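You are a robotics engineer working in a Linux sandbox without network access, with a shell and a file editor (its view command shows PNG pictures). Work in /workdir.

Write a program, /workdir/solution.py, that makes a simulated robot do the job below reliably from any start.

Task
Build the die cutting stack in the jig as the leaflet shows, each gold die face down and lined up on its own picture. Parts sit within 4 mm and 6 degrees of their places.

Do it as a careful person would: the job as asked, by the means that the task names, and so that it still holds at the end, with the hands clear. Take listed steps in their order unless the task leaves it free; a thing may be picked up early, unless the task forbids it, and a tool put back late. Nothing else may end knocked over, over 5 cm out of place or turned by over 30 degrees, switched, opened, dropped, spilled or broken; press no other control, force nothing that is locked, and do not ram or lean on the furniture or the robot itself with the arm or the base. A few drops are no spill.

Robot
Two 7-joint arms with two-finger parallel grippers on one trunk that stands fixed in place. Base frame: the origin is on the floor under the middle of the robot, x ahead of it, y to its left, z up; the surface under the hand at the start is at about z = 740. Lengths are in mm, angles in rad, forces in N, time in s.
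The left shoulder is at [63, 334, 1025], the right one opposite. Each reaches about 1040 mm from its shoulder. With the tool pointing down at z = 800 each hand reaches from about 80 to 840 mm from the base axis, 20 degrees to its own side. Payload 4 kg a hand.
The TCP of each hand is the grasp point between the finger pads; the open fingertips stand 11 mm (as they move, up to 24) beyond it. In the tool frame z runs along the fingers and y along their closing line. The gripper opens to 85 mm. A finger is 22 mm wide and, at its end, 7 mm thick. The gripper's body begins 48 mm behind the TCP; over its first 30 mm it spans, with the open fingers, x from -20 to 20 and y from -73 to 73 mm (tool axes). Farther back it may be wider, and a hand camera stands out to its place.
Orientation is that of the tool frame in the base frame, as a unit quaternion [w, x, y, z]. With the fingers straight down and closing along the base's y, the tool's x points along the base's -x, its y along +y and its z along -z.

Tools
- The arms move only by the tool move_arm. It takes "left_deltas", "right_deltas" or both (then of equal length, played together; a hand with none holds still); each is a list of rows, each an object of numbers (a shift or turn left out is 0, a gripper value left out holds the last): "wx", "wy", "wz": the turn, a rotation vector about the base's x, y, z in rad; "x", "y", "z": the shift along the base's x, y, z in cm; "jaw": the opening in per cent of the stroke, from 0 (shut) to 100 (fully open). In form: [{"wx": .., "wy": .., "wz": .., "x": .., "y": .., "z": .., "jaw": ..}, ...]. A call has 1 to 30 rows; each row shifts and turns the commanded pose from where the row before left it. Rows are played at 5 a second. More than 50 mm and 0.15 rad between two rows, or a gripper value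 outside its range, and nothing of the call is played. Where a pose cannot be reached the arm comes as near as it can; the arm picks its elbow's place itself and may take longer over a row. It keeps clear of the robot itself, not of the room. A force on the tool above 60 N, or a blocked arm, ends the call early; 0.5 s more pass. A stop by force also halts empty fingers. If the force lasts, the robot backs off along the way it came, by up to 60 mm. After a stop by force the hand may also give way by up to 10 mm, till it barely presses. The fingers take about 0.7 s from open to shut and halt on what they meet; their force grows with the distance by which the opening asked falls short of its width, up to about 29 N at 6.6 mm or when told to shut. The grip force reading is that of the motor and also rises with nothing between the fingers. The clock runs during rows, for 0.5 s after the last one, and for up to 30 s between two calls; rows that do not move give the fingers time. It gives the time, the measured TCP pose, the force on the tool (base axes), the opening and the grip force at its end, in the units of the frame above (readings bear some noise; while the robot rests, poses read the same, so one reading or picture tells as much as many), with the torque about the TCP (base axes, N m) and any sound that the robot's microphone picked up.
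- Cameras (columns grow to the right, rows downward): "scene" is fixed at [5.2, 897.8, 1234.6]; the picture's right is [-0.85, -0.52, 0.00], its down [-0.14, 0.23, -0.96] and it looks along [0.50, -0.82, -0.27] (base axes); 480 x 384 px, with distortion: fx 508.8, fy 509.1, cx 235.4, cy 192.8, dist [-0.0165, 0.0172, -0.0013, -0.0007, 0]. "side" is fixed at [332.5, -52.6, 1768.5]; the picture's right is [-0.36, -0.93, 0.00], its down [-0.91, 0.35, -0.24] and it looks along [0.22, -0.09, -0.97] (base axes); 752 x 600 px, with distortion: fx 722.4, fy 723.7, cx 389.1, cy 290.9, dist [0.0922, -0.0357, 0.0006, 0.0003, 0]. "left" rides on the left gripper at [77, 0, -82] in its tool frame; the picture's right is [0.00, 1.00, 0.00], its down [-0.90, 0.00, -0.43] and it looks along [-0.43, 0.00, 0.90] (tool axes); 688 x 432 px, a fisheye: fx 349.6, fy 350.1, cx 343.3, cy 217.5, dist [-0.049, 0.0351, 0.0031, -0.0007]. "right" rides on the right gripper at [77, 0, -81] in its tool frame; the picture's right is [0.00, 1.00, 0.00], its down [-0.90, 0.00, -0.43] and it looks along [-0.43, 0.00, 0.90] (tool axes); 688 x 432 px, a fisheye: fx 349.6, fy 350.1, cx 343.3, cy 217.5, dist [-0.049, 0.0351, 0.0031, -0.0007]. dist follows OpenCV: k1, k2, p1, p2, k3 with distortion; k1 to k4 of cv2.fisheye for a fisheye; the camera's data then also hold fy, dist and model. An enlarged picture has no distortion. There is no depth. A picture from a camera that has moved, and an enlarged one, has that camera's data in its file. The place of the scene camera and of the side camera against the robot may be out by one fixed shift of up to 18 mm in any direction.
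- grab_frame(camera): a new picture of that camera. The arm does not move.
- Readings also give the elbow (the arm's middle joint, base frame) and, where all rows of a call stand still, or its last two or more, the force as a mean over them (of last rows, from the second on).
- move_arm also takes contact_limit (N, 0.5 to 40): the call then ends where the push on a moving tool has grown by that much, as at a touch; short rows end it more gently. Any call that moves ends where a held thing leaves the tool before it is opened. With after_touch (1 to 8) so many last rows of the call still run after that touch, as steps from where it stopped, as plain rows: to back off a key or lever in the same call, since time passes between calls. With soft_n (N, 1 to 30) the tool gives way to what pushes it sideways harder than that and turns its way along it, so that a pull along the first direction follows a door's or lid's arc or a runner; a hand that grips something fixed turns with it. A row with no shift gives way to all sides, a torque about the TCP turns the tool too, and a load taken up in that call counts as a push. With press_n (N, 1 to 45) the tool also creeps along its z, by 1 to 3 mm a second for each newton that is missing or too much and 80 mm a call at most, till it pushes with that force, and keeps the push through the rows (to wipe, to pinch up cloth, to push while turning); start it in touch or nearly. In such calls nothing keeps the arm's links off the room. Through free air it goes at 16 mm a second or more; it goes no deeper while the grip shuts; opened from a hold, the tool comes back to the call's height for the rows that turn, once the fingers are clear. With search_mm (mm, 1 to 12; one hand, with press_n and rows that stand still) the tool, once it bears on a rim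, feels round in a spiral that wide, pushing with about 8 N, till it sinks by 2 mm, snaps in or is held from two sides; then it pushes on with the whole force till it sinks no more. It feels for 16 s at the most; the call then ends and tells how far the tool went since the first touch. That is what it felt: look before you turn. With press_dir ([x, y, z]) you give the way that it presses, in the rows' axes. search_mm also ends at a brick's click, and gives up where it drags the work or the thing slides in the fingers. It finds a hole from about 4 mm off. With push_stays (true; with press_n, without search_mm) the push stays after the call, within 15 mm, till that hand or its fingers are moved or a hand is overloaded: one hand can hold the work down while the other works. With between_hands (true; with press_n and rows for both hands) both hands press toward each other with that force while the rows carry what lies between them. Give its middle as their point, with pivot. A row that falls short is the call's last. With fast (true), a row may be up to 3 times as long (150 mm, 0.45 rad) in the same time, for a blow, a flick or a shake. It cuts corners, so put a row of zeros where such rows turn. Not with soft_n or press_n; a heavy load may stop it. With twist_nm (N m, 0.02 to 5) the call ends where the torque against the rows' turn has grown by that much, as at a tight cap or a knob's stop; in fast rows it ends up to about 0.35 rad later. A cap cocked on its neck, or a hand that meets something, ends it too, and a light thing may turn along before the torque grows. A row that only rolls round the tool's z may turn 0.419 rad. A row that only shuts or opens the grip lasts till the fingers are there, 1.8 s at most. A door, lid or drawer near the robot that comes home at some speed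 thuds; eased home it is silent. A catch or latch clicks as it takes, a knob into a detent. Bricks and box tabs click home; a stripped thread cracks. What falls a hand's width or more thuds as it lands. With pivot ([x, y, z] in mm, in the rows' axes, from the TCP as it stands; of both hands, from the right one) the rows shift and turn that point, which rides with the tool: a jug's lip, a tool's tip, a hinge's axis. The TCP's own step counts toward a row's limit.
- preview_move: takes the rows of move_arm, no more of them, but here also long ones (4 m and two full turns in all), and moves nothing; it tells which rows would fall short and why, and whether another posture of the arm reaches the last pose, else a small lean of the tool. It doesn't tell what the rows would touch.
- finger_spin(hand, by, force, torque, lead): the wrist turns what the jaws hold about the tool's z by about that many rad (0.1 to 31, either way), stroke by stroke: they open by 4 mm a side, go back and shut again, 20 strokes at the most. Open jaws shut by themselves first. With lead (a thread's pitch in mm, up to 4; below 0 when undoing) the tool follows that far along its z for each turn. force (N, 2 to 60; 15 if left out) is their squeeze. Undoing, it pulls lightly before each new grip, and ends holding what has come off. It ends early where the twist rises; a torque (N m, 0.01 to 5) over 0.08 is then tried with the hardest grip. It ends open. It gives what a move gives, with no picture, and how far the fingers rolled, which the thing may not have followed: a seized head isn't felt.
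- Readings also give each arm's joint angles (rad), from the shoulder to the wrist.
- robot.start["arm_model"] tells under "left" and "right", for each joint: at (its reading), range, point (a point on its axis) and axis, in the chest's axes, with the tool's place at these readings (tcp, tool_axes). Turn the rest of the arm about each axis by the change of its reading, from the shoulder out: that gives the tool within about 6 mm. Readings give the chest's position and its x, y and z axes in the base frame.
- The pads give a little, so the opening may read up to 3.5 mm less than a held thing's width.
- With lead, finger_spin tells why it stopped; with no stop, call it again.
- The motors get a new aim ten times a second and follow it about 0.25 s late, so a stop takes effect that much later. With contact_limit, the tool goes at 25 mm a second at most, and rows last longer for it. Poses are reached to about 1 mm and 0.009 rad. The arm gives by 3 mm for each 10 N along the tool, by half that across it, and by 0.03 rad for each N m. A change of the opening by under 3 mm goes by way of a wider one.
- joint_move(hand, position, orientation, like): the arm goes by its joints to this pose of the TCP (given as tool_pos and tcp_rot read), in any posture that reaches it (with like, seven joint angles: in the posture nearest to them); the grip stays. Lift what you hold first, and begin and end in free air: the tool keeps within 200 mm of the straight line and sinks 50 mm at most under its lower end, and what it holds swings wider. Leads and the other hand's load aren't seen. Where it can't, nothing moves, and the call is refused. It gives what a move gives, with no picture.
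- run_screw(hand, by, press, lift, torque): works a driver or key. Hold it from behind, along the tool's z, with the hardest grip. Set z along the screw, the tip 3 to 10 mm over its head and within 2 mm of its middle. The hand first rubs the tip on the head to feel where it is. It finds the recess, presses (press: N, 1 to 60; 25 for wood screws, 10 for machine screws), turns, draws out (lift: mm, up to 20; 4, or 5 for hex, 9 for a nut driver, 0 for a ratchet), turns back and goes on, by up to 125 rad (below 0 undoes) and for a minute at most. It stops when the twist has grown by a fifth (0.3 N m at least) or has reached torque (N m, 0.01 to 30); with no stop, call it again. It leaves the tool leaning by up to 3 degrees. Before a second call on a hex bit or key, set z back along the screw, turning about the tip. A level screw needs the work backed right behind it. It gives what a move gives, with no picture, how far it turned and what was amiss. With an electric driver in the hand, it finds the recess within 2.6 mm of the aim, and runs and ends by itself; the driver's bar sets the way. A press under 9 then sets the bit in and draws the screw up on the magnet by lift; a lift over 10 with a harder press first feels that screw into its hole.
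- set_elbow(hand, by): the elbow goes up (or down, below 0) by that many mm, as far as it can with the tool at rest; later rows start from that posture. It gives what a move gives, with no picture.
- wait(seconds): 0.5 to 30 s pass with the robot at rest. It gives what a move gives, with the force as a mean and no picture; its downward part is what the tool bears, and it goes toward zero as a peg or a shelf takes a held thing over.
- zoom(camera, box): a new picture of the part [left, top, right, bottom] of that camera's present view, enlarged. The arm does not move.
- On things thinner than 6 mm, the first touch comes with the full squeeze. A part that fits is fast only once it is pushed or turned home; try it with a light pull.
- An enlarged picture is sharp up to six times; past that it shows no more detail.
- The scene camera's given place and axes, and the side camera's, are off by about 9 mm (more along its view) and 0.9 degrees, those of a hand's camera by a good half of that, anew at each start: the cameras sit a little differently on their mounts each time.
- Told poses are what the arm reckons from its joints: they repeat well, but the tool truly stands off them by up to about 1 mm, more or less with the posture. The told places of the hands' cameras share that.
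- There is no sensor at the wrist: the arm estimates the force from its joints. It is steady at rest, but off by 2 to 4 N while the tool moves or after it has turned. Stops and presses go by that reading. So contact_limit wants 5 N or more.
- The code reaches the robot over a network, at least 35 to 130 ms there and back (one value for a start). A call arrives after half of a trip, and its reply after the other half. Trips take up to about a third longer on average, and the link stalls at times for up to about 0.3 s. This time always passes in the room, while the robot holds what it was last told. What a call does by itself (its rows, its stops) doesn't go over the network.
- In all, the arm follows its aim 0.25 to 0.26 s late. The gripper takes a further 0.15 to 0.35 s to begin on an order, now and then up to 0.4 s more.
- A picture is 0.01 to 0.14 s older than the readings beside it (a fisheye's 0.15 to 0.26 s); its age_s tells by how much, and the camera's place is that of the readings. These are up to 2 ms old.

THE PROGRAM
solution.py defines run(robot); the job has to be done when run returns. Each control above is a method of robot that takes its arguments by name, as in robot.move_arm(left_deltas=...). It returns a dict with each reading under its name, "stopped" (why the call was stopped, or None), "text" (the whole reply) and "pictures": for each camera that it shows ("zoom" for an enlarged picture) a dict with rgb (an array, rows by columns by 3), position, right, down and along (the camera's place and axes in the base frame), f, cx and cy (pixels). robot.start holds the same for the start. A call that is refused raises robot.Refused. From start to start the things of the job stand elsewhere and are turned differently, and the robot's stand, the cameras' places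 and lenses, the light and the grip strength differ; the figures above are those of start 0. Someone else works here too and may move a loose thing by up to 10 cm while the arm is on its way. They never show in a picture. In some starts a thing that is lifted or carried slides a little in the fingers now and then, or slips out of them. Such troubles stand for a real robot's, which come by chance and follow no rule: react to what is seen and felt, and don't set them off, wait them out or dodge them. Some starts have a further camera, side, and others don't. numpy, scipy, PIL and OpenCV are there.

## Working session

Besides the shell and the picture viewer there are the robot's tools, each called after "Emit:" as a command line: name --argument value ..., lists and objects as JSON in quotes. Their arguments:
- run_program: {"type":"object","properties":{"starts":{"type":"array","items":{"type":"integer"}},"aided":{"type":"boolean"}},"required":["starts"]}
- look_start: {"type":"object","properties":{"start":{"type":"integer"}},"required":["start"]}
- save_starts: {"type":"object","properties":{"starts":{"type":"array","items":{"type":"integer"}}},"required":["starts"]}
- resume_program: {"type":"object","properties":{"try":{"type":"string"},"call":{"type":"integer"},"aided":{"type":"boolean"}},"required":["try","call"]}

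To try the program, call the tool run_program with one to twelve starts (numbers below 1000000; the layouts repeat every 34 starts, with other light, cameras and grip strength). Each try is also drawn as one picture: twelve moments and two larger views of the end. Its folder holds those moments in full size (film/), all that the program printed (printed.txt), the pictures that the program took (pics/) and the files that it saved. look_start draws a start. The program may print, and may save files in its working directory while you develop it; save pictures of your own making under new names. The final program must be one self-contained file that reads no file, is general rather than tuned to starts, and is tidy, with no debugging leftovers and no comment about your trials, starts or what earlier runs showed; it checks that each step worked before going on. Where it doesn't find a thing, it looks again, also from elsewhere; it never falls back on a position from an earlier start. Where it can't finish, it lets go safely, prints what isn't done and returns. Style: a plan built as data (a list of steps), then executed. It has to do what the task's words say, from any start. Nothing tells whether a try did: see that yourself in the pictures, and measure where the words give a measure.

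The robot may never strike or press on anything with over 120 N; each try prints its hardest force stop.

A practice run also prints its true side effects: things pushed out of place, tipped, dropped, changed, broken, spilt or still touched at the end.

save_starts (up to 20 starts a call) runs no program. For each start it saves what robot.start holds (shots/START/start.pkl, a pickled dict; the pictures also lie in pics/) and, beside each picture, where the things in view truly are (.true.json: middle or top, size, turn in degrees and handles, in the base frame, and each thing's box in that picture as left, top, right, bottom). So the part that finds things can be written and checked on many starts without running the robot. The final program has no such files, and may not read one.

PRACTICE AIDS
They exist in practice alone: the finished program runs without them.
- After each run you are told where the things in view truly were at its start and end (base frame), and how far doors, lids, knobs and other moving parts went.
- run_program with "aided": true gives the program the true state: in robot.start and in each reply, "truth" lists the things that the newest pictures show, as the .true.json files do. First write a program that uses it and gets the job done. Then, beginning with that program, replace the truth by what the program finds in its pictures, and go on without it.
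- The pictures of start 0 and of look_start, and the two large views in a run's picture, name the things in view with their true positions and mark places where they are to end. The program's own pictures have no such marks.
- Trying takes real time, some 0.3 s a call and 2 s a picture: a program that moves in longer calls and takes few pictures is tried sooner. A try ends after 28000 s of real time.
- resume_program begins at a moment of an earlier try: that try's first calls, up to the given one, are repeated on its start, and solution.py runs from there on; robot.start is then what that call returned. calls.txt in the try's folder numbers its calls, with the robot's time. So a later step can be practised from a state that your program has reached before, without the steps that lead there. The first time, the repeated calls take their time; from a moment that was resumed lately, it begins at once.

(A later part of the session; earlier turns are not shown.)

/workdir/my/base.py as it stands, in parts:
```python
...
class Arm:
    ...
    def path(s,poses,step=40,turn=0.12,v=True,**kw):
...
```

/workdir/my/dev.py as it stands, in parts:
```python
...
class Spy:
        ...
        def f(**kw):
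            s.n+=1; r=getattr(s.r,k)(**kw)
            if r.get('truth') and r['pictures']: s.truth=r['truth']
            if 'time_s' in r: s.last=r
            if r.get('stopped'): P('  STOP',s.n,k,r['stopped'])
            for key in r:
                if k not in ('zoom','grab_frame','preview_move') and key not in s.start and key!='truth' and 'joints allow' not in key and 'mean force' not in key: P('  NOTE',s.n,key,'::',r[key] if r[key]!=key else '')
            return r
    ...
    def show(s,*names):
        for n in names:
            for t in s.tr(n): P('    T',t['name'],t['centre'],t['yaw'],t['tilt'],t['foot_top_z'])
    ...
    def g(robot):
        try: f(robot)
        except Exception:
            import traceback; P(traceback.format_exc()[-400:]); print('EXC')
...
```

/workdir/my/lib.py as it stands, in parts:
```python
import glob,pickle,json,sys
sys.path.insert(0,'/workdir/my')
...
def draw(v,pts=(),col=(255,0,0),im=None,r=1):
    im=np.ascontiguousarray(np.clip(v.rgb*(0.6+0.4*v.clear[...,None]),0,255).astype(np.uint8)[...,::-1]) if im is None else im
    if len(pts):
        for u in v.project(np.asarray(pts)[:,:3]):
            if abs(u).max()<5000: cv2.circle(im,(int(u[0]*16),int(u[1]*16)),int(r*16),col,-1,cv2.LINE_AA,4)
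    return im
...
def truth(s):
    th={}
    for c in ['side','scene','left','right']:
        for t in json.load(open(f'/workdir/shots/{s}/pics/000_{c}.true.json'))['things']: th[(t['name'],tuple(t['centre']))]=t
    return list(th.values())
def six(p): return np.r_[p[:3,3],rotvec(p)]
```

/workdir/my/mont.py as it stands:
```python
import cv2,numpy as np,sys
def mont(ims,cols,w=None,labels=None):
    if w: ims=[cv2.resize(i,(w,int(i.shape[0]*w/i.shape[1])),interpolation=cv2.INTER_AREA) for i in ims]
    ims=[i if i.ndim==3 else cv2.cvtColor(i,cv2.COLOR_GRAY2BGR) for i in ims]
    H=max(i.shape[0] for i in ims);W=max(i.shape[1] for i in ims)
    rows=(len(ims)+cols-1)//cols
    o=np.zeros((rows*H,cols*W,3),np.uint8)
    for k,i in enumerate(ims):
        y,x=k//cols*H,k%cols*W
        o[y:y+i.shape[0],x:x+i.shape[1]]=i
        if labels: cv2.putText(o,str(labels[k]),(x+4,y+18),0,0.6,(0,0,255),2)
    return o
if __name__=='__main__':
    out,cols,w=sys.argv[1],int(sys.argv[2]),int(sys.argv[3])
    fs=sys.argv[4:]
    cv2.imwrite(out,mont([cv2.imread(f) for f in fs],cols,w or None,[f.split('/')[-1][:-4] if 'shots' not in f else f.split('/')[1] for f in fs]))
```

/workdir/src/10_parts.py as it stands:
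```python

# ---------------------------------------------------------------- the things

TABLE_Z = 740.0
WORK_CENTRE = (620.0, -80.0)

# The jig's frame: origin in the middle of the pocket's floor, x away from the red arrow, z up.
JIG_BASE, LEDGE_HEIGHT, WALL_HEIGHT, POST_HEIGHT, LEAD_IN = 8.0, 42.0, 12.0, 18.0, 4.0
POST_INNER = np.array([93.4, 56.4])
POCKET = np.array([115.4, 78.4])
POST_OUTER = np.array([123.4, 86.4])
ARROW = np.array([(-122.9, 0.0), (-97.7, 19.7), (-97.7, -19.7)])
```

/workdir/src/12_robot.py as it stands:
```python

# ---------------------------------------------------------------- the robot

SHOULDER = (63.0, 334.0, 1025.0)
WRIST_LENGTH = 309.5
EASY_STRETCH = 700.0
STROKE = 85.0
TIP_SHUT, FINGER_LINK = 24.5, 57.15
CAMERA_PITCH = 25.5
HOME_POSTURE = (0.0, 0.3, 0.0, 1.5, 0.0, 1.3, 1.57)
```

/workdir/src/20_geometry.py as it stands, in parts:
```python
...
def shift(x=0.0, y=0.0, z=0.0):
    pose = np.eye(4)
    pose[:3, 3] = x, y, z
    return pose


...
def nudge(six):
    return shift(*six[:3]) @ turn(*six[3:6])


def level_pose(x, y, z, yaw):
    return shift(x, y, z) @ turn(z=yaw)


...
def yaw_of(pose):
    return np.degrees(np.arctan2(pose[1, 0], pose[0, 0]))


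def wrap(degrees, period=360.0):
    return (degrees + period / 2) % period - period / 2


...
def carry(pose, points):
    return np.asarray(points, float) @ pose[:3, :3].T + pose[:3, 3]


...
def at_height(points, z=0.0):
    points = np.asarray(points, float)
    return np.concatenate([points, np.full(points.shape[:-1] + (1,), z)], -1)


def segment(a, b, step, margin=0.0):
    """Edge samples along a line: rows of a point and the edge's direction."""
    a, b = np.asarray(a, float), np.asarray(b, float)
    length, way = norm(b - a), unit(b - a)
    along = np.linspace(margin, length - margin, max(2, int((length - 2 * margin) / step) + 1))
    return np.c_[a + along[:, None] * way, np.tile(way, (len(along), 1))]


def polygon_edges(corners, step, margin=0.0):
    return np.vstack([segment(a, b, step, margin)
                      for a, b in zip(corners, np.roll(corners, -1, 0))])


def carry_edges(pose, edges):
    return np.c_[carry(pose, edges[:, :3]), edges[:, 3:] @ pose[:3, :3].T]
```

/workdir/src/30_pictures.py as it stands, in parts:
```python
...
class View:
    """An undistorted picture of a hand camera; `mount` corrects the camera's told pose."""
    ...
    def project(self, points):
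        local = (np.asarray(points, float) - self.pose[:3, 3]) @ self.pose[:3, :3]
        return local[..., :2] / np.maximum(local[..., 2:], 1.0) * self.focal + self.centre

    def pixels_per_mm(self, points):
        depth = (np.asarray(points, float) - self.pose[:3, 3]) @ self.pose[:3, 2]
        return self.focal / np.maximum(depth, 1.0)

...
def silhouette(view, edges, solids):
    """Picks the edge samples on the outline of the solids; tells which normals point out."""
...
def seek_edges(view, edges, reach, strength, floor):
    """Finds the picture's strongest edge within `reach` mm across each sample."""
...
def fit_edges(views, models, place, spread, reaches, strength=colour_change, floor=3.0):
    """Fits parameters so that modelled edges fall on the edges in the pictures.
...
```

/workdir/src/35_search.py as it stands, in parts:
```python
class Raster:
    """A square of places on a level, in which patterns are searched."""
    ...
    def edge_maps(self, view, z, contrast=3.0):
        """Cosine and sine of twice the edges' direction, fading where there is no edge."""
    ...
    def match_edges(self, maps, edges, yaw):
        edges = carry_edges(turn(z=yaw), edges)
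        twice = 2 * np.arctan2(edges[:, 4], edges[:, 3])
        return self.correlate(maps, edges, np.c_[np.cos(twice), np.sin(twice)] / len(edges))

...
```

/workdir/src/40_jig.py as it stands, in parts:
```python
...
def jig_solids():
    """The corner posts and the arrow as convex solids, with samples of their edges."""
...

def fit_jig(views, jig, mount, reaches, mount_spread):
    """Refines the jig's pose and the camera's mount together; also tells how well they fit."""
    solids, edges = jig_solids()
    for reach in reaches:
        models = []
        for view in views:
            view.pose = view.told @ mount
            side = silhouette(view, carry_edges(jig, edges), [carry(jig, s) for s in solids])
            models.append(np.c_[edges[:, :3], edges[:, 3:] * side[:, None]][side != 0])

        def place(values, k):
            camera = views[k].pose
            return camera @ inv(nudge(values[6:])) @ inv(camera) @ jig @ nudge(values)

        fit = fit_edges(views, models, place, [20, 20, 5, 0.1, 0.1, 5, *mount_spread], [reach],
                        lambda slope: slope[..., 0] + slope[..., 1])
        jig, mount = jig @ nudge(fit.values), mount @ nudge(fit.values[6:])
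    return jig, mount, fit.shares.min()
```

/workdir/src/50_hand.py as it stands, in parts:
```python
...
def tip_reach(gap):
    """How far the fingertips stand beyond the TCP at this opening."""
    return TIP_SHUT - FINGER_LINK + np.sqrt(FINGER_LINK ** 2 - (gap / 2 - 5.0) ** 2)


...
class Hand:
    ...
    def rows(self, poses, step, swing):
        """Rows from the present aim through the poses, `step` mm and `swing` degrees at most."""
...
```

View /workdir/my/a.png

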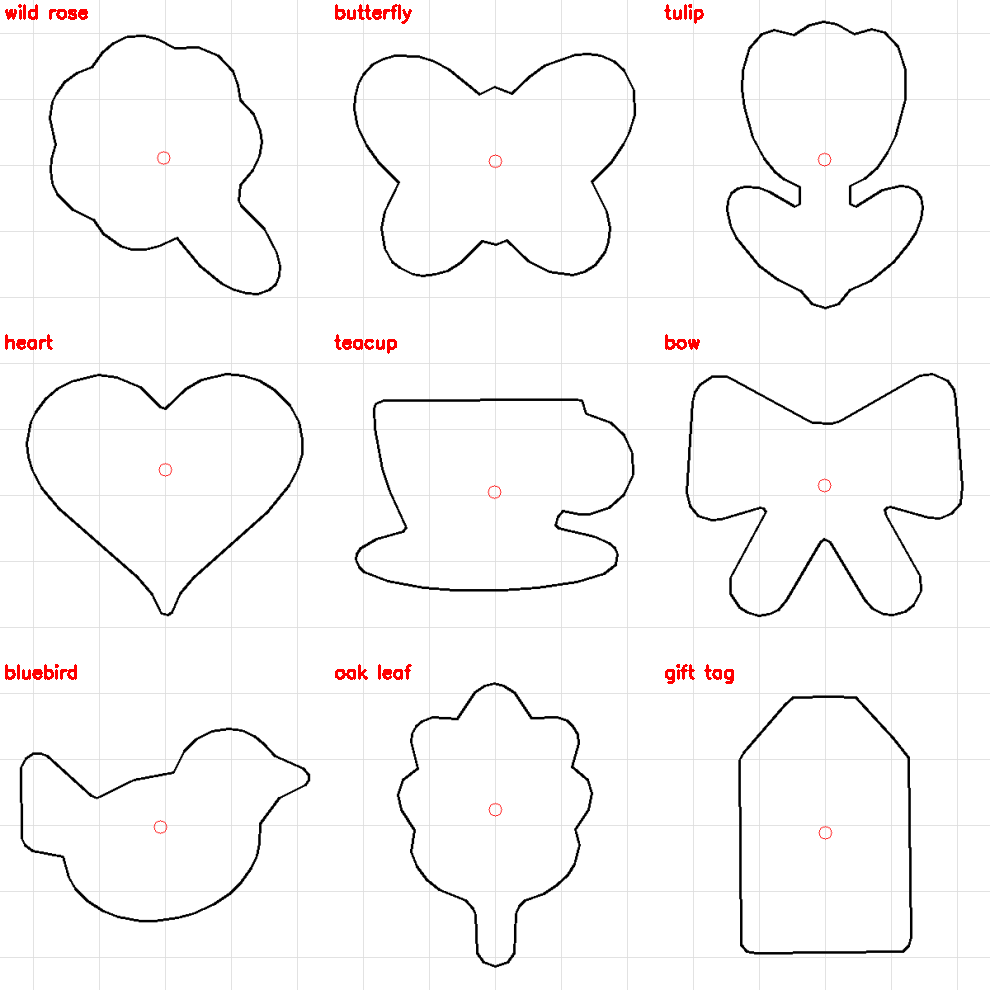

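```bash
cd /workdir && cat >> my/lib.py <<'E'
def logof(run): return pickle.load(open(f'/workdir/runs/{run}/log.pkl','rb'))
E
python3 - <<'E'
import sys; sys.path.insert(0,'/workdir/my')
from lib import *
ims=[]
for s in (0,33):
    lg=logof(f'014_start{s}')
    ims+=[e['pic']['rgb'][...,::-1] for e in lg if e['tag'] in('fing',) and e['side']=='right']
for s in (0,33):
    lg=logof(f'014_start{s}')
    ims+=[e['pic']['rgb'][...,::-1] for e in lg if e['tag'] in('board','board2')]
lg=logof(f'014_start0')
ims+=[e['pic']['rgb'][...,::-1] for e in lg if e['tag'] in('over','rack')]
cv2.imwrite('/workdir/my/a.png',mont(ims,4,400))
E
```

```text
(no output)
```

View /workdir/my/a.png

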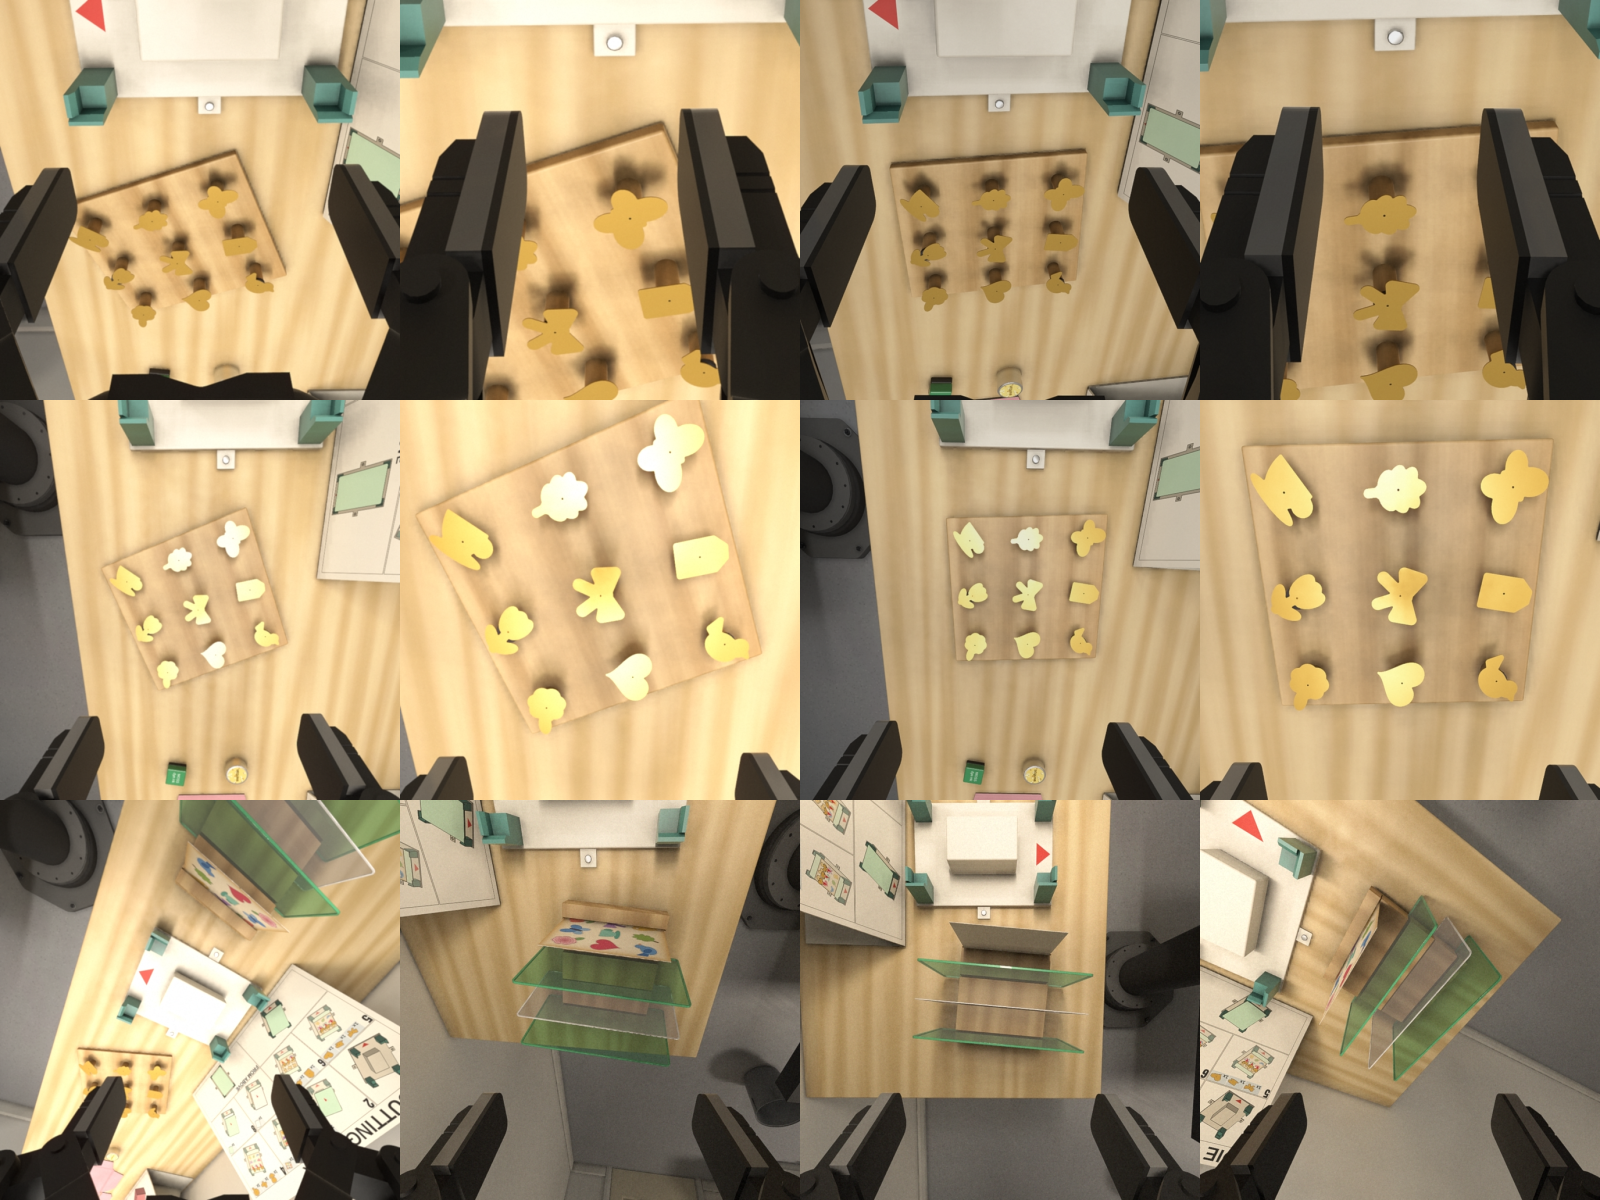

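```bash
cd /workdir && cat > my/grips.py <<'E'
from lib import *
O=pickle.load(open('my/outlines.pkl','rb'))
ims=[];labs=[]
for n,o in O.items():
    P=polygon_edges(at_height(o['poly']),.2)[:,:2]; c=np.array(o['hole']); res=[]
    m=cv2.moments(np.float32(o['poly'])); com=np.array([m['m10'],m['m01']])/m['m00']
    for th in range(0,180,1):
        w=np.array([np.cos(np.radians(th)),np.sin(np.radians(th))]); u=np.array([-w[1],w[0]])
        for s in np.arange(-10,10.1,1):
            U=P@u-s; W=P@w; k=abs(U)<=11
            a=U[k][W[k]>W[k].max()-.35]; b=U[k][W[k]<W[k].min()+.35]
            marg=min(a.max()-b.min(),b.max()-a.min())
            cu=com@u-s; lo,hi=(a.min()+b.min())/2,(a.max()+b.max())/2
            off=max(lo-cu,cu-hi)
            hullgap=max(W.max()-W[k].max(),W[k].min()-W.min())
            edge=max(abs(a).max(),abs(b).max())
            res.append((min(marg,10)-max(off,-2)-2*min(hullgap,2)-.3*max(0,edge-7)-.05*abs(cu)-.1*(W[k].max()-W[k].min()),th,s,marg,off,hullgap,edge,W[k].min(),W[k].max()))
    res.sort(reverse=True); got=[]
    for r in res:
        if all(abs(wrap(r[1]-g[1],180))>20 for g in got): got.append(r)
        if len(got)==4: break
    print(n,com,c)
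    for r in got:
        print('   ',np.array(r)); _,th,s,*_,lo,hi=r
        w=np.array([np.cos(np.radians(th)),np.sin(np.radians(th))]); u=np.array([-w[1],w[0]])
        im=np.full((240,240,3),255,np.uint8); T=lambda p:np.int32(np.array(p)*[4,-4]+120)
        cv2.polylines(im,[T(o['poly'])],True,(0,0,0),2); cv2.circle(im,tuple(T(com)),3,(0,0,255),-1)
        for e in (lo,hi): cv2.line(im,tuple(T(e*w+(s-11)*u)),tuple(T(e*w+(s+11)*u)),(255,0,0),2)
        ims.append(im); labs.append(f'{th} {s:.0f}')
cv2.imwrite('my/a.png',mont(ims,8,170,labs))
E
python3 my/grips.py
```

```text
wild rose [-0.13  1.16] [-0.13  1.11]
    [  5.37  25.     3.     7.42  -1.24   0.     6.28 -16.63  15.37]
    [  5.25  53.     2.     7.14  -1.37   0.     6.88 -13.91  18.07]
    [  4.77 129.    -1.     7.19  -3.58   0.     6.32 -24.69  19.27]
    [  2.4    1.     2.     7.75  -1.9    2.39   6.79 -17.35  14.73]
butterfly [0.04 0.68] [0.07 0.6 ]
    [  6.36  91.    -1.    21.81  -9.99   0.55  10.94 -16.87  16.27]
    [  5.46 169.    -3.     8.92  -2.48   0.    10.79 -19.3   22.8 ]
    [  5.32  12.     3.     8.82  -2.09   0.    10.92 -19.08  22.97]
    [ -0.34 142.    -1.     3.98  -0.25   0.     4.47 -21.3   24.16]
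tulip [-0.07  0.93] [-0.03  0.8 ]
    [  3.69   7.     1.     5.79  -3.16   0.    10.81 -15.58  13.97]
    [  1.73  82.     0.     4.75  -1.28   0.     5.83 -21.5   21.47]
    [ -0.55 165.     8.     8.46   0.48   2.9   10.94 -16.23  12.83]
    [ -4.25 129.     0.    -2.29  -2.51   0.     6.83 -17.98  21.45]
heart [0.03 3.84] [0.06 3.86]
    [  7.19  90.     0.    11.4   -5.72   0.    10.87 -18.21  18.26]
    [  7.02  44.    -1.    12.89  -2.65   0.    10.97 -12.99  23.06]
    [  6.94 137.     2.    13.18  -2.01   0.    10.98 -13.11  23.11]
    [ -1.53   1.     4.     4.21   1.56   0.     5.74 -20.74  21.01]
teacup [0.01 0.37] [-0.02  0.38]
    [  7.89  90.     0.    17.01  -8.57   0.01  10.99 -14.49  14.49]
    [  5.   171.     5.    12.15  -5.56   0.8   10.97 -20.09  19.28]
    [ -1.33  24.     0.     3.07  -0.1    0.     3.47 -23.25  21.59]
    [ -3.24 146.     0.     1.36   0.21   0.     2.18 -21.05  22.69]
bow [-0.02  1.54] [-0.01  1.46]
    [  4.6    0.     2.     6.8   -2.73   0.     3.87 -20.89  20.87]
    [  3.39  90.     0.    21.72 -10.87   2.26  10.91 -18.31  16.03]
    [  0.56 155.     1.     3.63  -4.16   0.     8.92 -19.34  24.44]
    [  0.47  25.    -1.     3.64  -4.08   0.     9.27 -19.26  24.4 ]
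bluebird [-0.72 -0.23] [-0.67 -0.26]
    [  5.46  97.     5.    11.32  -4.63   1.26  10.9  -14.29  12.03]
    [  4.3  120.    -4.    10.57  -4.16  10.43  10.88 -14.13   8.88]
    [ -2.75 163.     4.     5.96  -0.44   4.13  10.91 -14.71  23.37]
    [ -3.97  57.     0.    -1.43  -0.95   0.     6.39 -16.12  18.66]
oak leaf [0.03 2.34] [0.02 2.31]
    [  7.01 166.    -4.     8.16  -3.88   0.     7.65 -13.2   15.52]
    [  6.76  16.     4.     7.82  -3.57   0.     7.22 -13.24  15.81]
    [  0.87  60.     8.     7.58  -4.07   6.13  10.97 -12.68  19.13]
    [  0.62 120.    -8.     7.32  -4.07   6.24  10.93 -12.73  19.09]
gift tag [-0.03 -1.24] [ 0.02 -1.21]
    [  8.13   1.    -1.    21.7  -10.66   0.05  10.91 -12.98  12.86]
    [  7.27  92.    -2.    12.08  -5.64   0.     9.41 -19.54  19.45]
    [ -5.1  114.     1.     1.87   2.77   0.     5.19 -22.28  19.56]
    [ -5.19  68.     0.     1.65   2.63   0.     4.39 -22.2   19.61]
```

View /workdir/my/a.png

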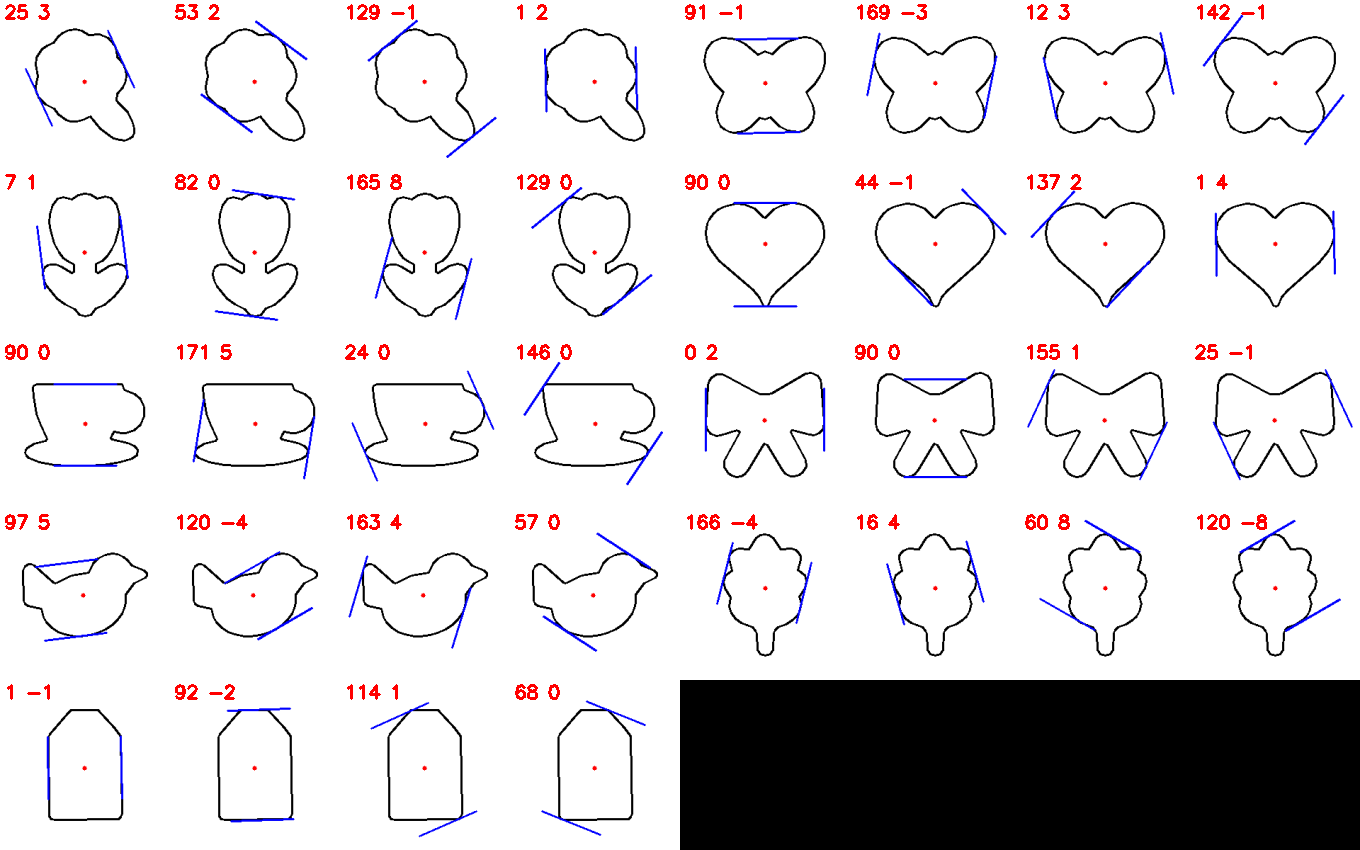

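```bash
cd /workdir && cat > my/mkdies.py <<'E'
import pickle,numpy as np,textwrap
O=pickle.load(open('/workdir/my/outlines.pkl','rb'))
G={'tulip':(7,1),'butterfly':(90,0),'wild rose':(25,3),'bow':(90,0),'teacup':(90,0),'heart':(90,0),'gift tag':(0,-1),'oak leaf':(15,4),'bluebird':(97,4)}
out='''
# A die's outline as it lies face down: x, y pairs in tenths of a mm, counter-clockwise. Its grip:
# the direction of the closing line and that line's offset, at which the pads bear on three points.
Die = namedtuple("Die", "grip outline")
DIES = {
'''
for n,g in G.items():
    s=', '.join(str(int(round(v*10))) for v in np.array(O[n]['poly']).ravel())
    out+=f'    "{n}": Die({g}, (\n'+textwrap.fill(s,97,initial_indent=' '*8,subsequent_indent=' '*8)+')),\n'
open('/workdir/src/11_dies.py','w').write(out+'}\n')
E
python3 my/mkdies.py; cat >> src/10_parts.py <<'E'

PEG_TOP_Z, DIE_THICKNESS = 776.0, 1.0
PRINT_INSET = 1.0
E
cat > src/42_dies.py <<'E'


# ---------------------------------------------------------------- seeing dies and their pictures

def die_edges(name, inset=0.0, step=1.5):
    """Samples of a die's outline, drawn in by `inset` mm."""
    edges = polygon_edges(at_height(np.reshape(DIES[name].outline, (-1, 2)) / 10), step, 0.4)
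    edges[:, :2] += inset * np.c_[-edges[:, 4], edges[:, 3]]
    return edges


def fit_shape(views, edges, pose, spread=(4, 4, 0.5, 0.05, 0.05, 6), reaches=(3, 2, 1, 0.7, 0.5)):
    """The shape's pose refined on the pictures, and the share of its outline that they show."""
    fit = fit_edges(views, [edges] * len(views), lambda values, k: pose @ nudge(values),
                    spread, reaches, floor=2.0)
    return pose @ nudge(fit.values), fit.share


def find_shape(view, edges, near, radius):
    """Searches for a shape that lies level within `radius` mm of a point, turned any way."""
    raster = Raster(near, radius + 25, 1.5 if radius > 60 else 1.0)
    maps = raster.edge_maps(view, near[2])
    peaks = raster.peaks(lambda yaw: raster.match_edges(maps, edges, yaw),
                         np.arange(-180, 180, 6), count=3)
    fits = [fit_shape([view], edges, level_pose(x, y, near[2], yaw)) for _, x, y, yaw in peaks]
    return max(fits, key=lambda fit: fit[1]), peaks, fits
E
cat > my/t.py <<'E'
from lib import *
import re,time
def cal_of(run):
    o={}
    for l in open(f'runs/{run}/log.txt'):
        if l.startswith(('right [','left [')):
            a,b=[np.array(x.split(),float) for x in re.findall(r'\[(.*?)\]',l)]; o[l.split()[0]]=(nudge(a),nudge(b))
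    return o
for s in (0,4,8,18,24,33):
    run=f'014_start{s}'; lg=logof(run); C=cal_of(run); T={t['name']:t for t in truth(s)}
    for tag in ('board','board2'):
        v=View([e for e in lg if e['tag']==tag][0]['pic'],C['right'][1]); t0=time.time(); row=[]
        for n in DIES:
            t=T[n+' die']; c=T['die board']['centre']
            (p,sh),pk,fs=find_shape(v,die_edges(n),(c[0],c[1],777),150)
            row.append((*(p[:3,3]-t['centre']),wrap(yaw_of(p)-t['yaw']),sh,sorted(f[1] for f in fs)[1],pk[0][0],pk[1][0]))
        row=np.array(row); print(s,tag,row.mean(0)[:4],row.std(0)[:4],row[:,4].min().round(2),row[:,5].max().round(2),row[:,6].min().round(2),row[:,7].max().round(2),round(time.time()-t0,1))
E
python3 my/t.py; sed -n '/^def cal_of/,/return o/p' my/t.py >> my/lib.py; sed -i 's/^import glob,pickle,json,sys/import glob,pickle,json,sys,re,time/' my/lib.py; tail -5 runs/013_start6/calls.txt
```

```text
0 board [ 0.16 -0.55  1.19  0.32] [0.69 0.5  0.09 0.2 ] 0.94 0.52 0.77 0.69 3.5
0 board2 [ 0.56 -0.22  1.35  0.37] [0.79 0.6  0.12 0.13] 0.98 0.5 0.73 0.65 3.4
4 board [-0.33 -0.44  1.22  0.1 ] [0.43 0.4  0.11 0.23] 0.95 0.48 0.74 0.72 4.0
4 board2 [ 0.12 -0.86  1.39 -0.03] [0.4  0.39 0.09 0.11] 0.99 0.5 0.75 0.62 4.0
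8 board [-2.55 -1.47  1.16 -0.1 ] [0.45 0.59 0.08 0.14] 0.94 0.46 0.78 0.68 5.1
8 board2 [-2.67 -1.45  1.37 -0.09] [0.44 0.6  0.11 0.11] 1.0 0.46 0.74 0.65 3.3
18 board [-0.32 -1.47  1.18  0.08] [0.6  0.45 0.13 0.14] 0.97 0.49 0.72 0.66 3.4
18 board2 [-0.59 -1.61  1.35  0.05] [0.56 0.43 0.12 0.09] 0.99 0.47 0.73 0.67 3.4
24 board [-1.12  0.57  1.02 -1.05] [0.46 0.35 0.09 0.13] 0.98 0.54 0.75 0.67 3.5
24 board2 [-1.2   0.3   1.23 -1.08] [0.47 0.36 0.17 0.11] 1.0 0.45 0.75 0.66 4.0
33 board [-0.8  -0.34  1.19 -0.68] [0.69 0.6  0.08 0.09] 0.97 0.45 0.77 0.67 4.2
33 board2 [-0.38  0.22  1.4  -0.72] [0.75 0.64 0.12 0.1 ] 1.0 0.49 0.76 0.65 4.4
99 169.8 s zoom
100 169.8 s zoom
101 169.9 s zoom
102 170.0 s zoom
103 170.1 s zoom
```

```bash
cd /workdir && cat > my/t.py <<'E'
from lib import *
def pad_edges(gap,d=(0,0,0,0,0)):
    tip=tip_reach(gap)+d[0]; y=gap/2+d[1]; w=11+d[2]
    E=[]
    for s in (1,-1):
        E+=[segment((w,s*(y+6.5),tip),(w,s*y,tip),.5,1),segment((w,s*y,tip),(-w,s*y,tip),1,1.5),segment((-w,s*y,tip),(-w,s*y,tip-36),1,1.5),segment((w,s*(y+7.5+d[3]),tip-5),(w,s*(y+7.5+d[3]),tip),.5,1)]
    return E
ims=[];rows={0:[],1:[]}
for s in (0,4,8,18,24,33):
    run=f'014_start{s}'; lg=logof(run); C=cal_of(run)
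    for side in ('right','left'):
        for k,e in enumerate([e for e in lg if e['tag']=='fing' and e['side']==side]):
            v=View(e['pic'],C[side][1]); E=pad_edges(e['gap']); r=[]
            for ed in E:
                w=carry_edges(e['pose'],ed); g,f,n=seek_edges(v,w,2.5,colour_change,10)
                r.append(np.median(((f-v.project(w[:,:3]))*n).sum(1)[g]/v.pixels_per_mm(w[g,:3])))
            rows[k].append(r)
            if s==0 and side=='right': ims.append(draw(v,carry_edges(e['pose'],np.vstack(E)),col=(0,0,255)))
for k in rows: print(np.array(rows[k])); print(np.nanmedian(rows[k],0))
cv2.imwrite('my/a.png',mont(ims,2))
E
python3 my/t.py
```

```text
[[-1.03  0.86  0.02 -1.11  1.48 -0.94 -0.45  1.38]
 [-2.33 -0.59 -0.44 -1.04  2.08 -1.04 -0.83  1.76]
 [ 1.75  0.49  0.69  0.52  0.7  -0.54 -0.85  0.25]
 [-1.14 -0.04  0.23 -1.34  1.57 -1.41 -0.79  1.8 ]
 [ 1.88  1.23  1.46 -2.24  0.16  1.58  0.82  1.9 ]
 [ 0.7  -0.48 -0.19 -1.02  1.2  -0.99 -0.56  1.55]
 [  nan  0.25  0.42 -1.65   nan -0.3  -0.68  1.95]
 [-0.87 -0.89 -1.79  0.65  2.38 -1.2  -1.47 -0.88]
 [-1.74  2.24  1.97 -0.74  1.27  1.01  1.57 -0.25]
 [  nan  1.09  1.37 -2.43  2.14 -0.29 -0.1   1.45]
 [-1.05  2.37  1.53 -2.11  0.37  0.91  1.99 -0.96]
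 [  nan -0.16  0.33 -1.52  2.25  0.06  0.07  1.2 ]]
[-1.03  0.37  0.38 -1.22  1.48 -0.42 -0.51  1.41]
[[-1.38  0.01 -0.24 -0.88  1.53 -0.11 -0.08  0.99]
 [-2.3  -0.79 -0.67   nan  2.25 -0.6  -0.62  1.61]
 [  nan  0.29  0.46 -1.72   nan  0.16  0.04   nan]
 [-0.54 -0.49 -0.26  0.44  2.16 -0.95 -0.81  2.03]
 [  nan  1.1   1.32 -2.47   nan  1.58  1.26   nan]
 [-2.35 -0.65 -0.49   nan  2.13 -0.62 -0.55  1.72]
 [  nan -0.05  0.08   nan   nan -0.   -0.23   nan]
 [-1.63 -1.18 -1.57  0.31  2.17 -1.1  -1.34  1.89]
 [-1.95  1.83  1.87   nan  1.73  1.59  1.71 -0.49]
 [ 1.28  0.63  0.91   nan  2.51  0.39  0.44   nan]
 [-1.29  1.6   1.5  -2.13  0.96  1.55  1.86 -0.75]
 [-2.45 -1.37  0.13 -1.08  2.35 -0.02 -0.01  1.19]]
[-1.63 -0.02  0.11 -1.08  2.16 -0.01 -0.05  1.4 ]
numpy/_core/fromnumeric.py:3860: RuntimeWarning: Mean of empty slice.
  return _methods._mean(a, axis=axis, dtype=dtype,
numpy/_core/_methods.py:144: RuntimeWarning: invalid value encountered in scalar divide
  ret = ret.dtype.type(ret / rcount)
```

View /workdir/my/a.png

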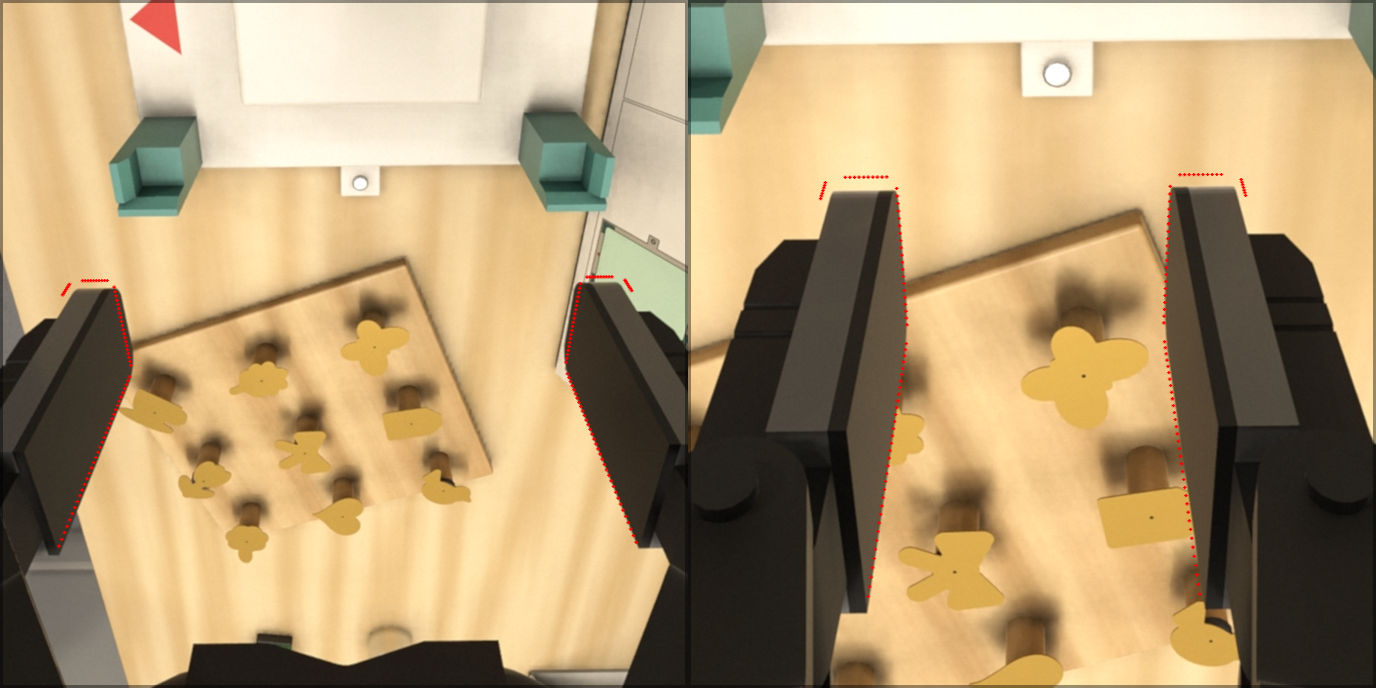

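```bash
cd /workdir && python3 - <<'E'
s=open('src/40_jig.py').read()
i=s.index('def fit_jig')
s=s[:i]+'''def pad_edges(gap):
    """Samples of the finger pads' outline as the hand's own camera sees it, in the tool frame."""
    tip, inner = tip_reach(gap), gap / 2
    corners = np.array([(11, inner + PAD_THICKNESS, tip - 9), (11, inner + PAD_THICKNESS, tip - PAD_ROUNDING),
                        (11, inner, tip - PAD_ROUNDING), (4, inner, tip - PAD_ROUNDING / 3), (-4, inner, tip - PAD_ROUNDING / 3),
                        (-11, inner, tip - PAD_ROUNDING), (-11, inner, tip - 36)])
    edges = np.vstack([segment(a, b, 0.4, 1.0) for a, b in zip(corners, corners[1:])])
    return np.vstack([edges, edges * [1, -1, 1, -1, 1, -1]])


def fit_jig(views, pad_view, pads, jig, mount):
    """Refines the jig's pose and the camera's mount together; also tells how well they fit.

    `pad_view` shows the finger pads' edges `pads`. Each view of the jig may be a little off.
    """
    solids, edges = jig_solids()
    views = [*views, pad_view]
    spread = [20, 20, 5, 0.1, 0.1, 5, 6, 6, 6, 0.7, 0.7, 0.7] + [0.4] * 3 * (len(views) - 1)

    def place(values, k):
        camera = views[k].pose
        remount = camera @ inv(nudge(values[6:])) @ inv(camera)
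        if views[k] is pad_view:
            return remount
        return remount @ jig @ nudge(values) @ shift(*values[12 + 3 * k:15 + 3 * k])

    for reaches in ([12], [8], [5], [3], [2], [2, 1, 0.7]):
        models = []
        for view in views:
            view.pose = view.told @ mount
            side = silhouette(view, carry_edges(jig, edges), [carry(jig, s) for s in solids])
            models.append(np.c_[edges[:, :3], edges[:, 3:] * side[:, None]][side != 0])
        fit = fit_edges(views, models[:-1] + [pads], place, spread, reaches,
                        lambda slope: slope[..., 0] + slope[..., 1])
        jig, mount = jig @ nudge(fit.values), mount @ nudge(fit.values[6:])
    return jig, mount, fit.shares
'''
open('src/40_jig.py','w').write(s)
E
echo 'PAD_THICKNESS, PAD_ROUNDING = 6.6, 3.3' >> src/12_robot.py
cat > my/t.py <<'E'
import lib
from lib import *
CAL={}
for pr in (2.5,3.5):
  lib.PAD_ROUNDING=pr; R=[]
  for s in (0,4,8,18,24,33):
    run=f'014_start{s}'; lg=logof(run); C=cal_of(run)
    for side in ('right','left'):
        e=[e for e in lg if e['tag']=='fing' and e['side']==side][0]
        V=[View(e['pic'],np.eye(4)) for e in lg if e['tag']=='jig' and e['side']==side]
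        t0=time.time(); j,m,sh=fit_jig(V,View(e['pic'],np.eye(4)),carry_edges(e['pose'],pad_edges(e['gap'])),C[side][0],np.eye(4))
        tz=[e['z'] for e in lg if e['tag']=='touch' and e['side']==side]
        J=six(j); J[:2]=wrap(J[:2]-[633,-60],50); J[2]-=790
        R.append([*J,*six(inv(C[side][1])@m),sh[:-1].min(),sh[-1],(tz[0]-j[2,3]) if tz else np.nan]); CAL[s,side]=(j,m)
  R=np.array(R); print(pr,time.time()-t0); print(R if pr==3.5 else ''); print(np.nanmean(R,0)); print(np.nanstd(R,0))
pickle.dump(CAL,open('my/cal14.pkl','wb'))
E
python3 my/t.py
```

```text
2.5 1.2817621231079102

[-0.31 -0.12  0.76 -0.02 -0.01  0.01  0.09 -0.2  -1.39 -0.09  0.   -0.08  0.83  0.88 -0.42]
[0.62 0.99 0.78 0.09 0.1  0.13 0.87 0.69 0.6  0.12 0.1  0.39 0.04 0.05 0.53]
3.5 0.7832014560699463
[[ 0.14  0.1   0.47  0.04 -0.07  0.17 -0.11  0.35 -1.98 -0.02  0.01  0.14  0.84  0.83 -0.18]
 [-0.97  0.15  0.91  0.04  0.06 -0.23 -0.43 -0.06 -1.09 -0.05 -0.02  0.16  0.86  0.92 -0.88]
 [-0.72 -0.6   1.73 -0.01 -0.13  0.1  -0.21 -1.34 -1.86 -0.23  0.02 -0.04  0.85  0.9  -0.6 ]
 [ 0.24 -0.66  1.74 -0.1  -0.05 -0.11 -0.91 -0.66 -2.18 -0.24  0.14 -0.32  0.85  0.89   nan]
 [-1.6  -1.62 -0.41 -0.2   0.06  0.23  1.42 -0.75 -0.53 -0.13 -0.14 -0.06  0.78  0.88 -0.32]
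 [-0.37  0.19  0.68  0.02 -0.01 -0.29 -0.83 -0.03 -1.16 -0.04  0.12 -0.19  0.77  0.92   nan]
 [-0.35 -1.96  0.98 -0.1  -0.07  0.1   0.01 -0.86 -1.91 -0.2  -0.01  0.09  0.8   0.97 -0.9 ]
 [-0.07  0.54  1.35 -0.21  0.13  0.22 -0.58  1.06 -1.27  0.09 -0.08  0.86  0.82  0.93 -0.71]
 [-0.89 -0.15  0.36  0.02 -0.    0.16  1.6   0.19 -1.68 -0.06 -0.09 -0.47  0.87  0.9  -0.65]
 [ 0.77  1.14  1.13  0.05 -0.21 -0.01  0.23 -1.2  -1.97 -0.25  0.02 -0.32  0.78  0.88   nan]
 [-0.64 -0.36  1.07  0.15  0.1  -0.13  1.1   1.43 -1.41  0.12  0.01 -0.6   0.88  0.83 -0.56]
 [ 0.27  1.53  0.49  0.02  0.05 -0.   -0.19  0.1  -1.09 -0.03  0.05 -0.26  0.87  0.95 -0.9 ]]
[-0.35 -0.14  0.88 -0.02 -0.01  0.02  0.09 -0.15 -1.51 -0.09  0.   -0.08  0.83  0.9  -0.63]
[0.63 0.97 0.58 0.1  0.09 0.17 0.81 0.82 0.47 0.12 0.08 0.37 0.04 0.04 0.24]
```

```bash
cd /workdir && cat > my/t.py <<'E'
import lib
from lib import *
def segs(gap,di,th,r1,r2):
    tip, inner = tip_reach(gap), gap / 2+di
    c = np.array([(11, inner + th, tip - 9), (11, inner + th, tip - r1),(11, inner, tip - r1), (4, inner, tip - r2), (-4, inner, tip - r2),(-11, inner, tip - r1), (-11, inner, tip - 20),(-11, inner, tip - 36)])
    return [np.vstack([e,e*[1,-1,1,-1,1,-1]]) for e in (segment(a, b, 0.4, 1.0) for a, b in zip(c, c[1:]))]
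for par in ((0,6.6,3.5,1.2),(-.4,6.6,3.5,1.2),(-.4,6.6,3.,2.5)):
  R=[];Q=[]
  for s in (0,4,8,18,24,33):
    run=f'014_start{s}'; lg=logof(run); C=cal_of(run)
    for side in ('right','left'):
        ee=[e for e in lg if e['tag']=='fing' and e['side']==side]; e=ee[0]
        V=[View(e['pic'],np.eye(4)) for e in lg if e['tag']=='jig' and e['side']==side]
        j,m,sh=fit_jig(V,View(e['pic'],np.eye(4)),carry_edges(e['pose'],np.vstack(segs(e['gap'],*par))),C[side][0],np.eye(4))
        tz=[e['z'] for e in lg if e['tag']=='touch' and e['side']==side]
        J=six(j); J[:2]=wrap(J[:2]-[633,-60],50); J[2]-=790
        R.append([*J,*six(inv(C[side][1])@m),sh[:-1].min(),sh[-1],(tz[0]-j[2,3]) if tz else np.nan]); r=[]
        for e in ee:
          v=View(e['pic'],m)
          for ed in segs(e['gap'],*par):
            w=carry_edges(e['pose'],ed); g,f,n=seek_edges(v,w,1.5,lambda s:s[...,0]+s[...,1],10)
            r.append(np.median(((f-v.project(w[:,:3]))*n).sum(1)[g]/v.pixels_per_mm(w[g,:3])))
        Q.append(r)
  print(par); print(np.nanmean(R,0)); print(np.nanstd(R,0)); print(np.nanmedian(Q,0).reshape(2,-1),np.nanstd(Q,0)[7:],[e['gap'] for e in ee])
E
python3 my/t.py 2>&1 | grep -v Warn
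```

```text
  return _methods._mean(a, axis=axis, dtype=dtype,
  ret = ret.dtype.type(ret / rcount)
(0, 6.6, 3.5, 1.2)
[-0.35 -0.14  0.88 -0.02 -0.01  0.02  0.09 -0.15 -1.51 -0.09  0.   -0.08  0.83  0.89 -0.63]
[0.63 0.97 0.58 0.1  0.09 0.17 0.81 0.82 0.46 0.12 0.08 0.36 0.04 0.04 0.26]
[[-0.12 -0.29  0.67  0.32  0.36 -0.01 -0.  ]
 [-0.06 -0.54  0.09  0.05  0.03 -0.04 -0.04]] [0.12 0.28 0.13 0.08 0.07 0.06 0.09] [85.2, 30.0]
(-0.4, 6.6, 3.5, 1.2)
[-0.21 -0.14  0.45 -0.02  0.02  0.01  0.09  0.55 -0.93  0.01  0.01 -0.08  0.83  0.91 -0.12]
[0.63 1.1  0.69 0.12 0.09 0.1  0.96 0.71 0.54 0.11 0.12 0.39 0.04 0.02 0.38]
[[-0.25 -0.89  0.29 -0.03  0.19 -0.03 -0.02]
 [ 0.12 -1.11 -0.31 -0.38 -0.31 -0.33 -0.31]] [0.11 0.31 0.1  0.09 0.07 0.06 0.09] [85.2, 30.0]
(-0.4, 6.6, 3.0, 2.5)
[-0.19 -0.14  0.42 -0.02  0.02 -0.01  0.13  0.55 -0.89  0.01 -0.   -0.06  0.83  0.81 -0.26]
[0.73 1.13 0.99 0.12 0.09 0.12 0.94 0.85 0.68 0.12 0.11 0.37 0.04 0.09 0.94]
[[-0.29 -0.14  0.28  0.38  0.24 -0.04 -0.02]
 [ 0.09 -0.51 -0.16 -0.2  -0.21 -0.31 -0.3 ]] [0.13 0.38 0.19 0.17 0.12 0.06 0.08] [85.2, 30.0]
```

```bash
cd /workdir && sed -i 's/^for par in .*/for par in ((0,6.6,3.5,1.2),(0,6.6,3.3,.3),(-.1,6.6,3.3,.3)):/; s/; e=ee\[0\]/; e=ee[1]/' my/t.py && python3 my/t.py 2>&1 | grep -v -e Warn -e ret
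```

```text
(0, 6.6, 3.5, 1.2)
[-0.1  -0.21 -0.17 -0.01  0.   -0.01  0.16 -0.44 -0.43 -0.07 -0.01 -0.06  0.83  0.98  0.52]
[0.61 0.87 0.65 0.11 0.09 0.12 0.99 0.83 0.58 0.13 0.11 0.36 0.04 0.02 0.3 ]
[[-0.19  0.24  1.28  0.79  0.8   0.06  0.06]
 [-0.05 -0.09  0.28  0.17  0.17 -0.01 -0.02]] [0.04 0.15 0.1  0.05 0.05 0.02 0.03] [85.2, 30.0]
(0, 6.6, 3.3, 0.3)
[-0.06 -0.22 -0.35 -0.01  0.   -0.01  0.16 -0.54 -0.25 -0.07 -0.01 -0.06  0.83  0.98  0.71]
[0.6  0.85 0.69 0.11 0.09 0.11 1.01 0.84 0.62 0.13 0.11 0.36 0.04 0.03 0.31]
[[-0.18  0.23  1.16  0.48  0.67  0.05  0.06]
 [-0.05 -0.1   0.24  0.08  0.13 -0.02 -0.02]] [0.04 0.11 0.09 0.04 0.04 0.02 0.03] [85.2, 30.0]
(-0.1, 6.6, 3.3, 0.3)
[ 0.04 -0.23 -0.78 -0.01  0.01 -0.01  0.17 -0.37  0.24 -0.03 -0.01 -0.06  0.83  0.98  1.14]
[0.62 0.87 0.68 0.12 0.09 0.12 1.02 0.82 0.6  0.13 0.11 0.36 0.04 0.03 0.31]
[[-0.3   0.22  1.22  0.58  0.77  0.11  0.12]
 [-0.05 -0.11  0.21  0.01  0.09 -0.07 -0.07]] [0.04 0.13 0.09 0.04 0.04 0.02 0.03] [85.2, 30.0]
```

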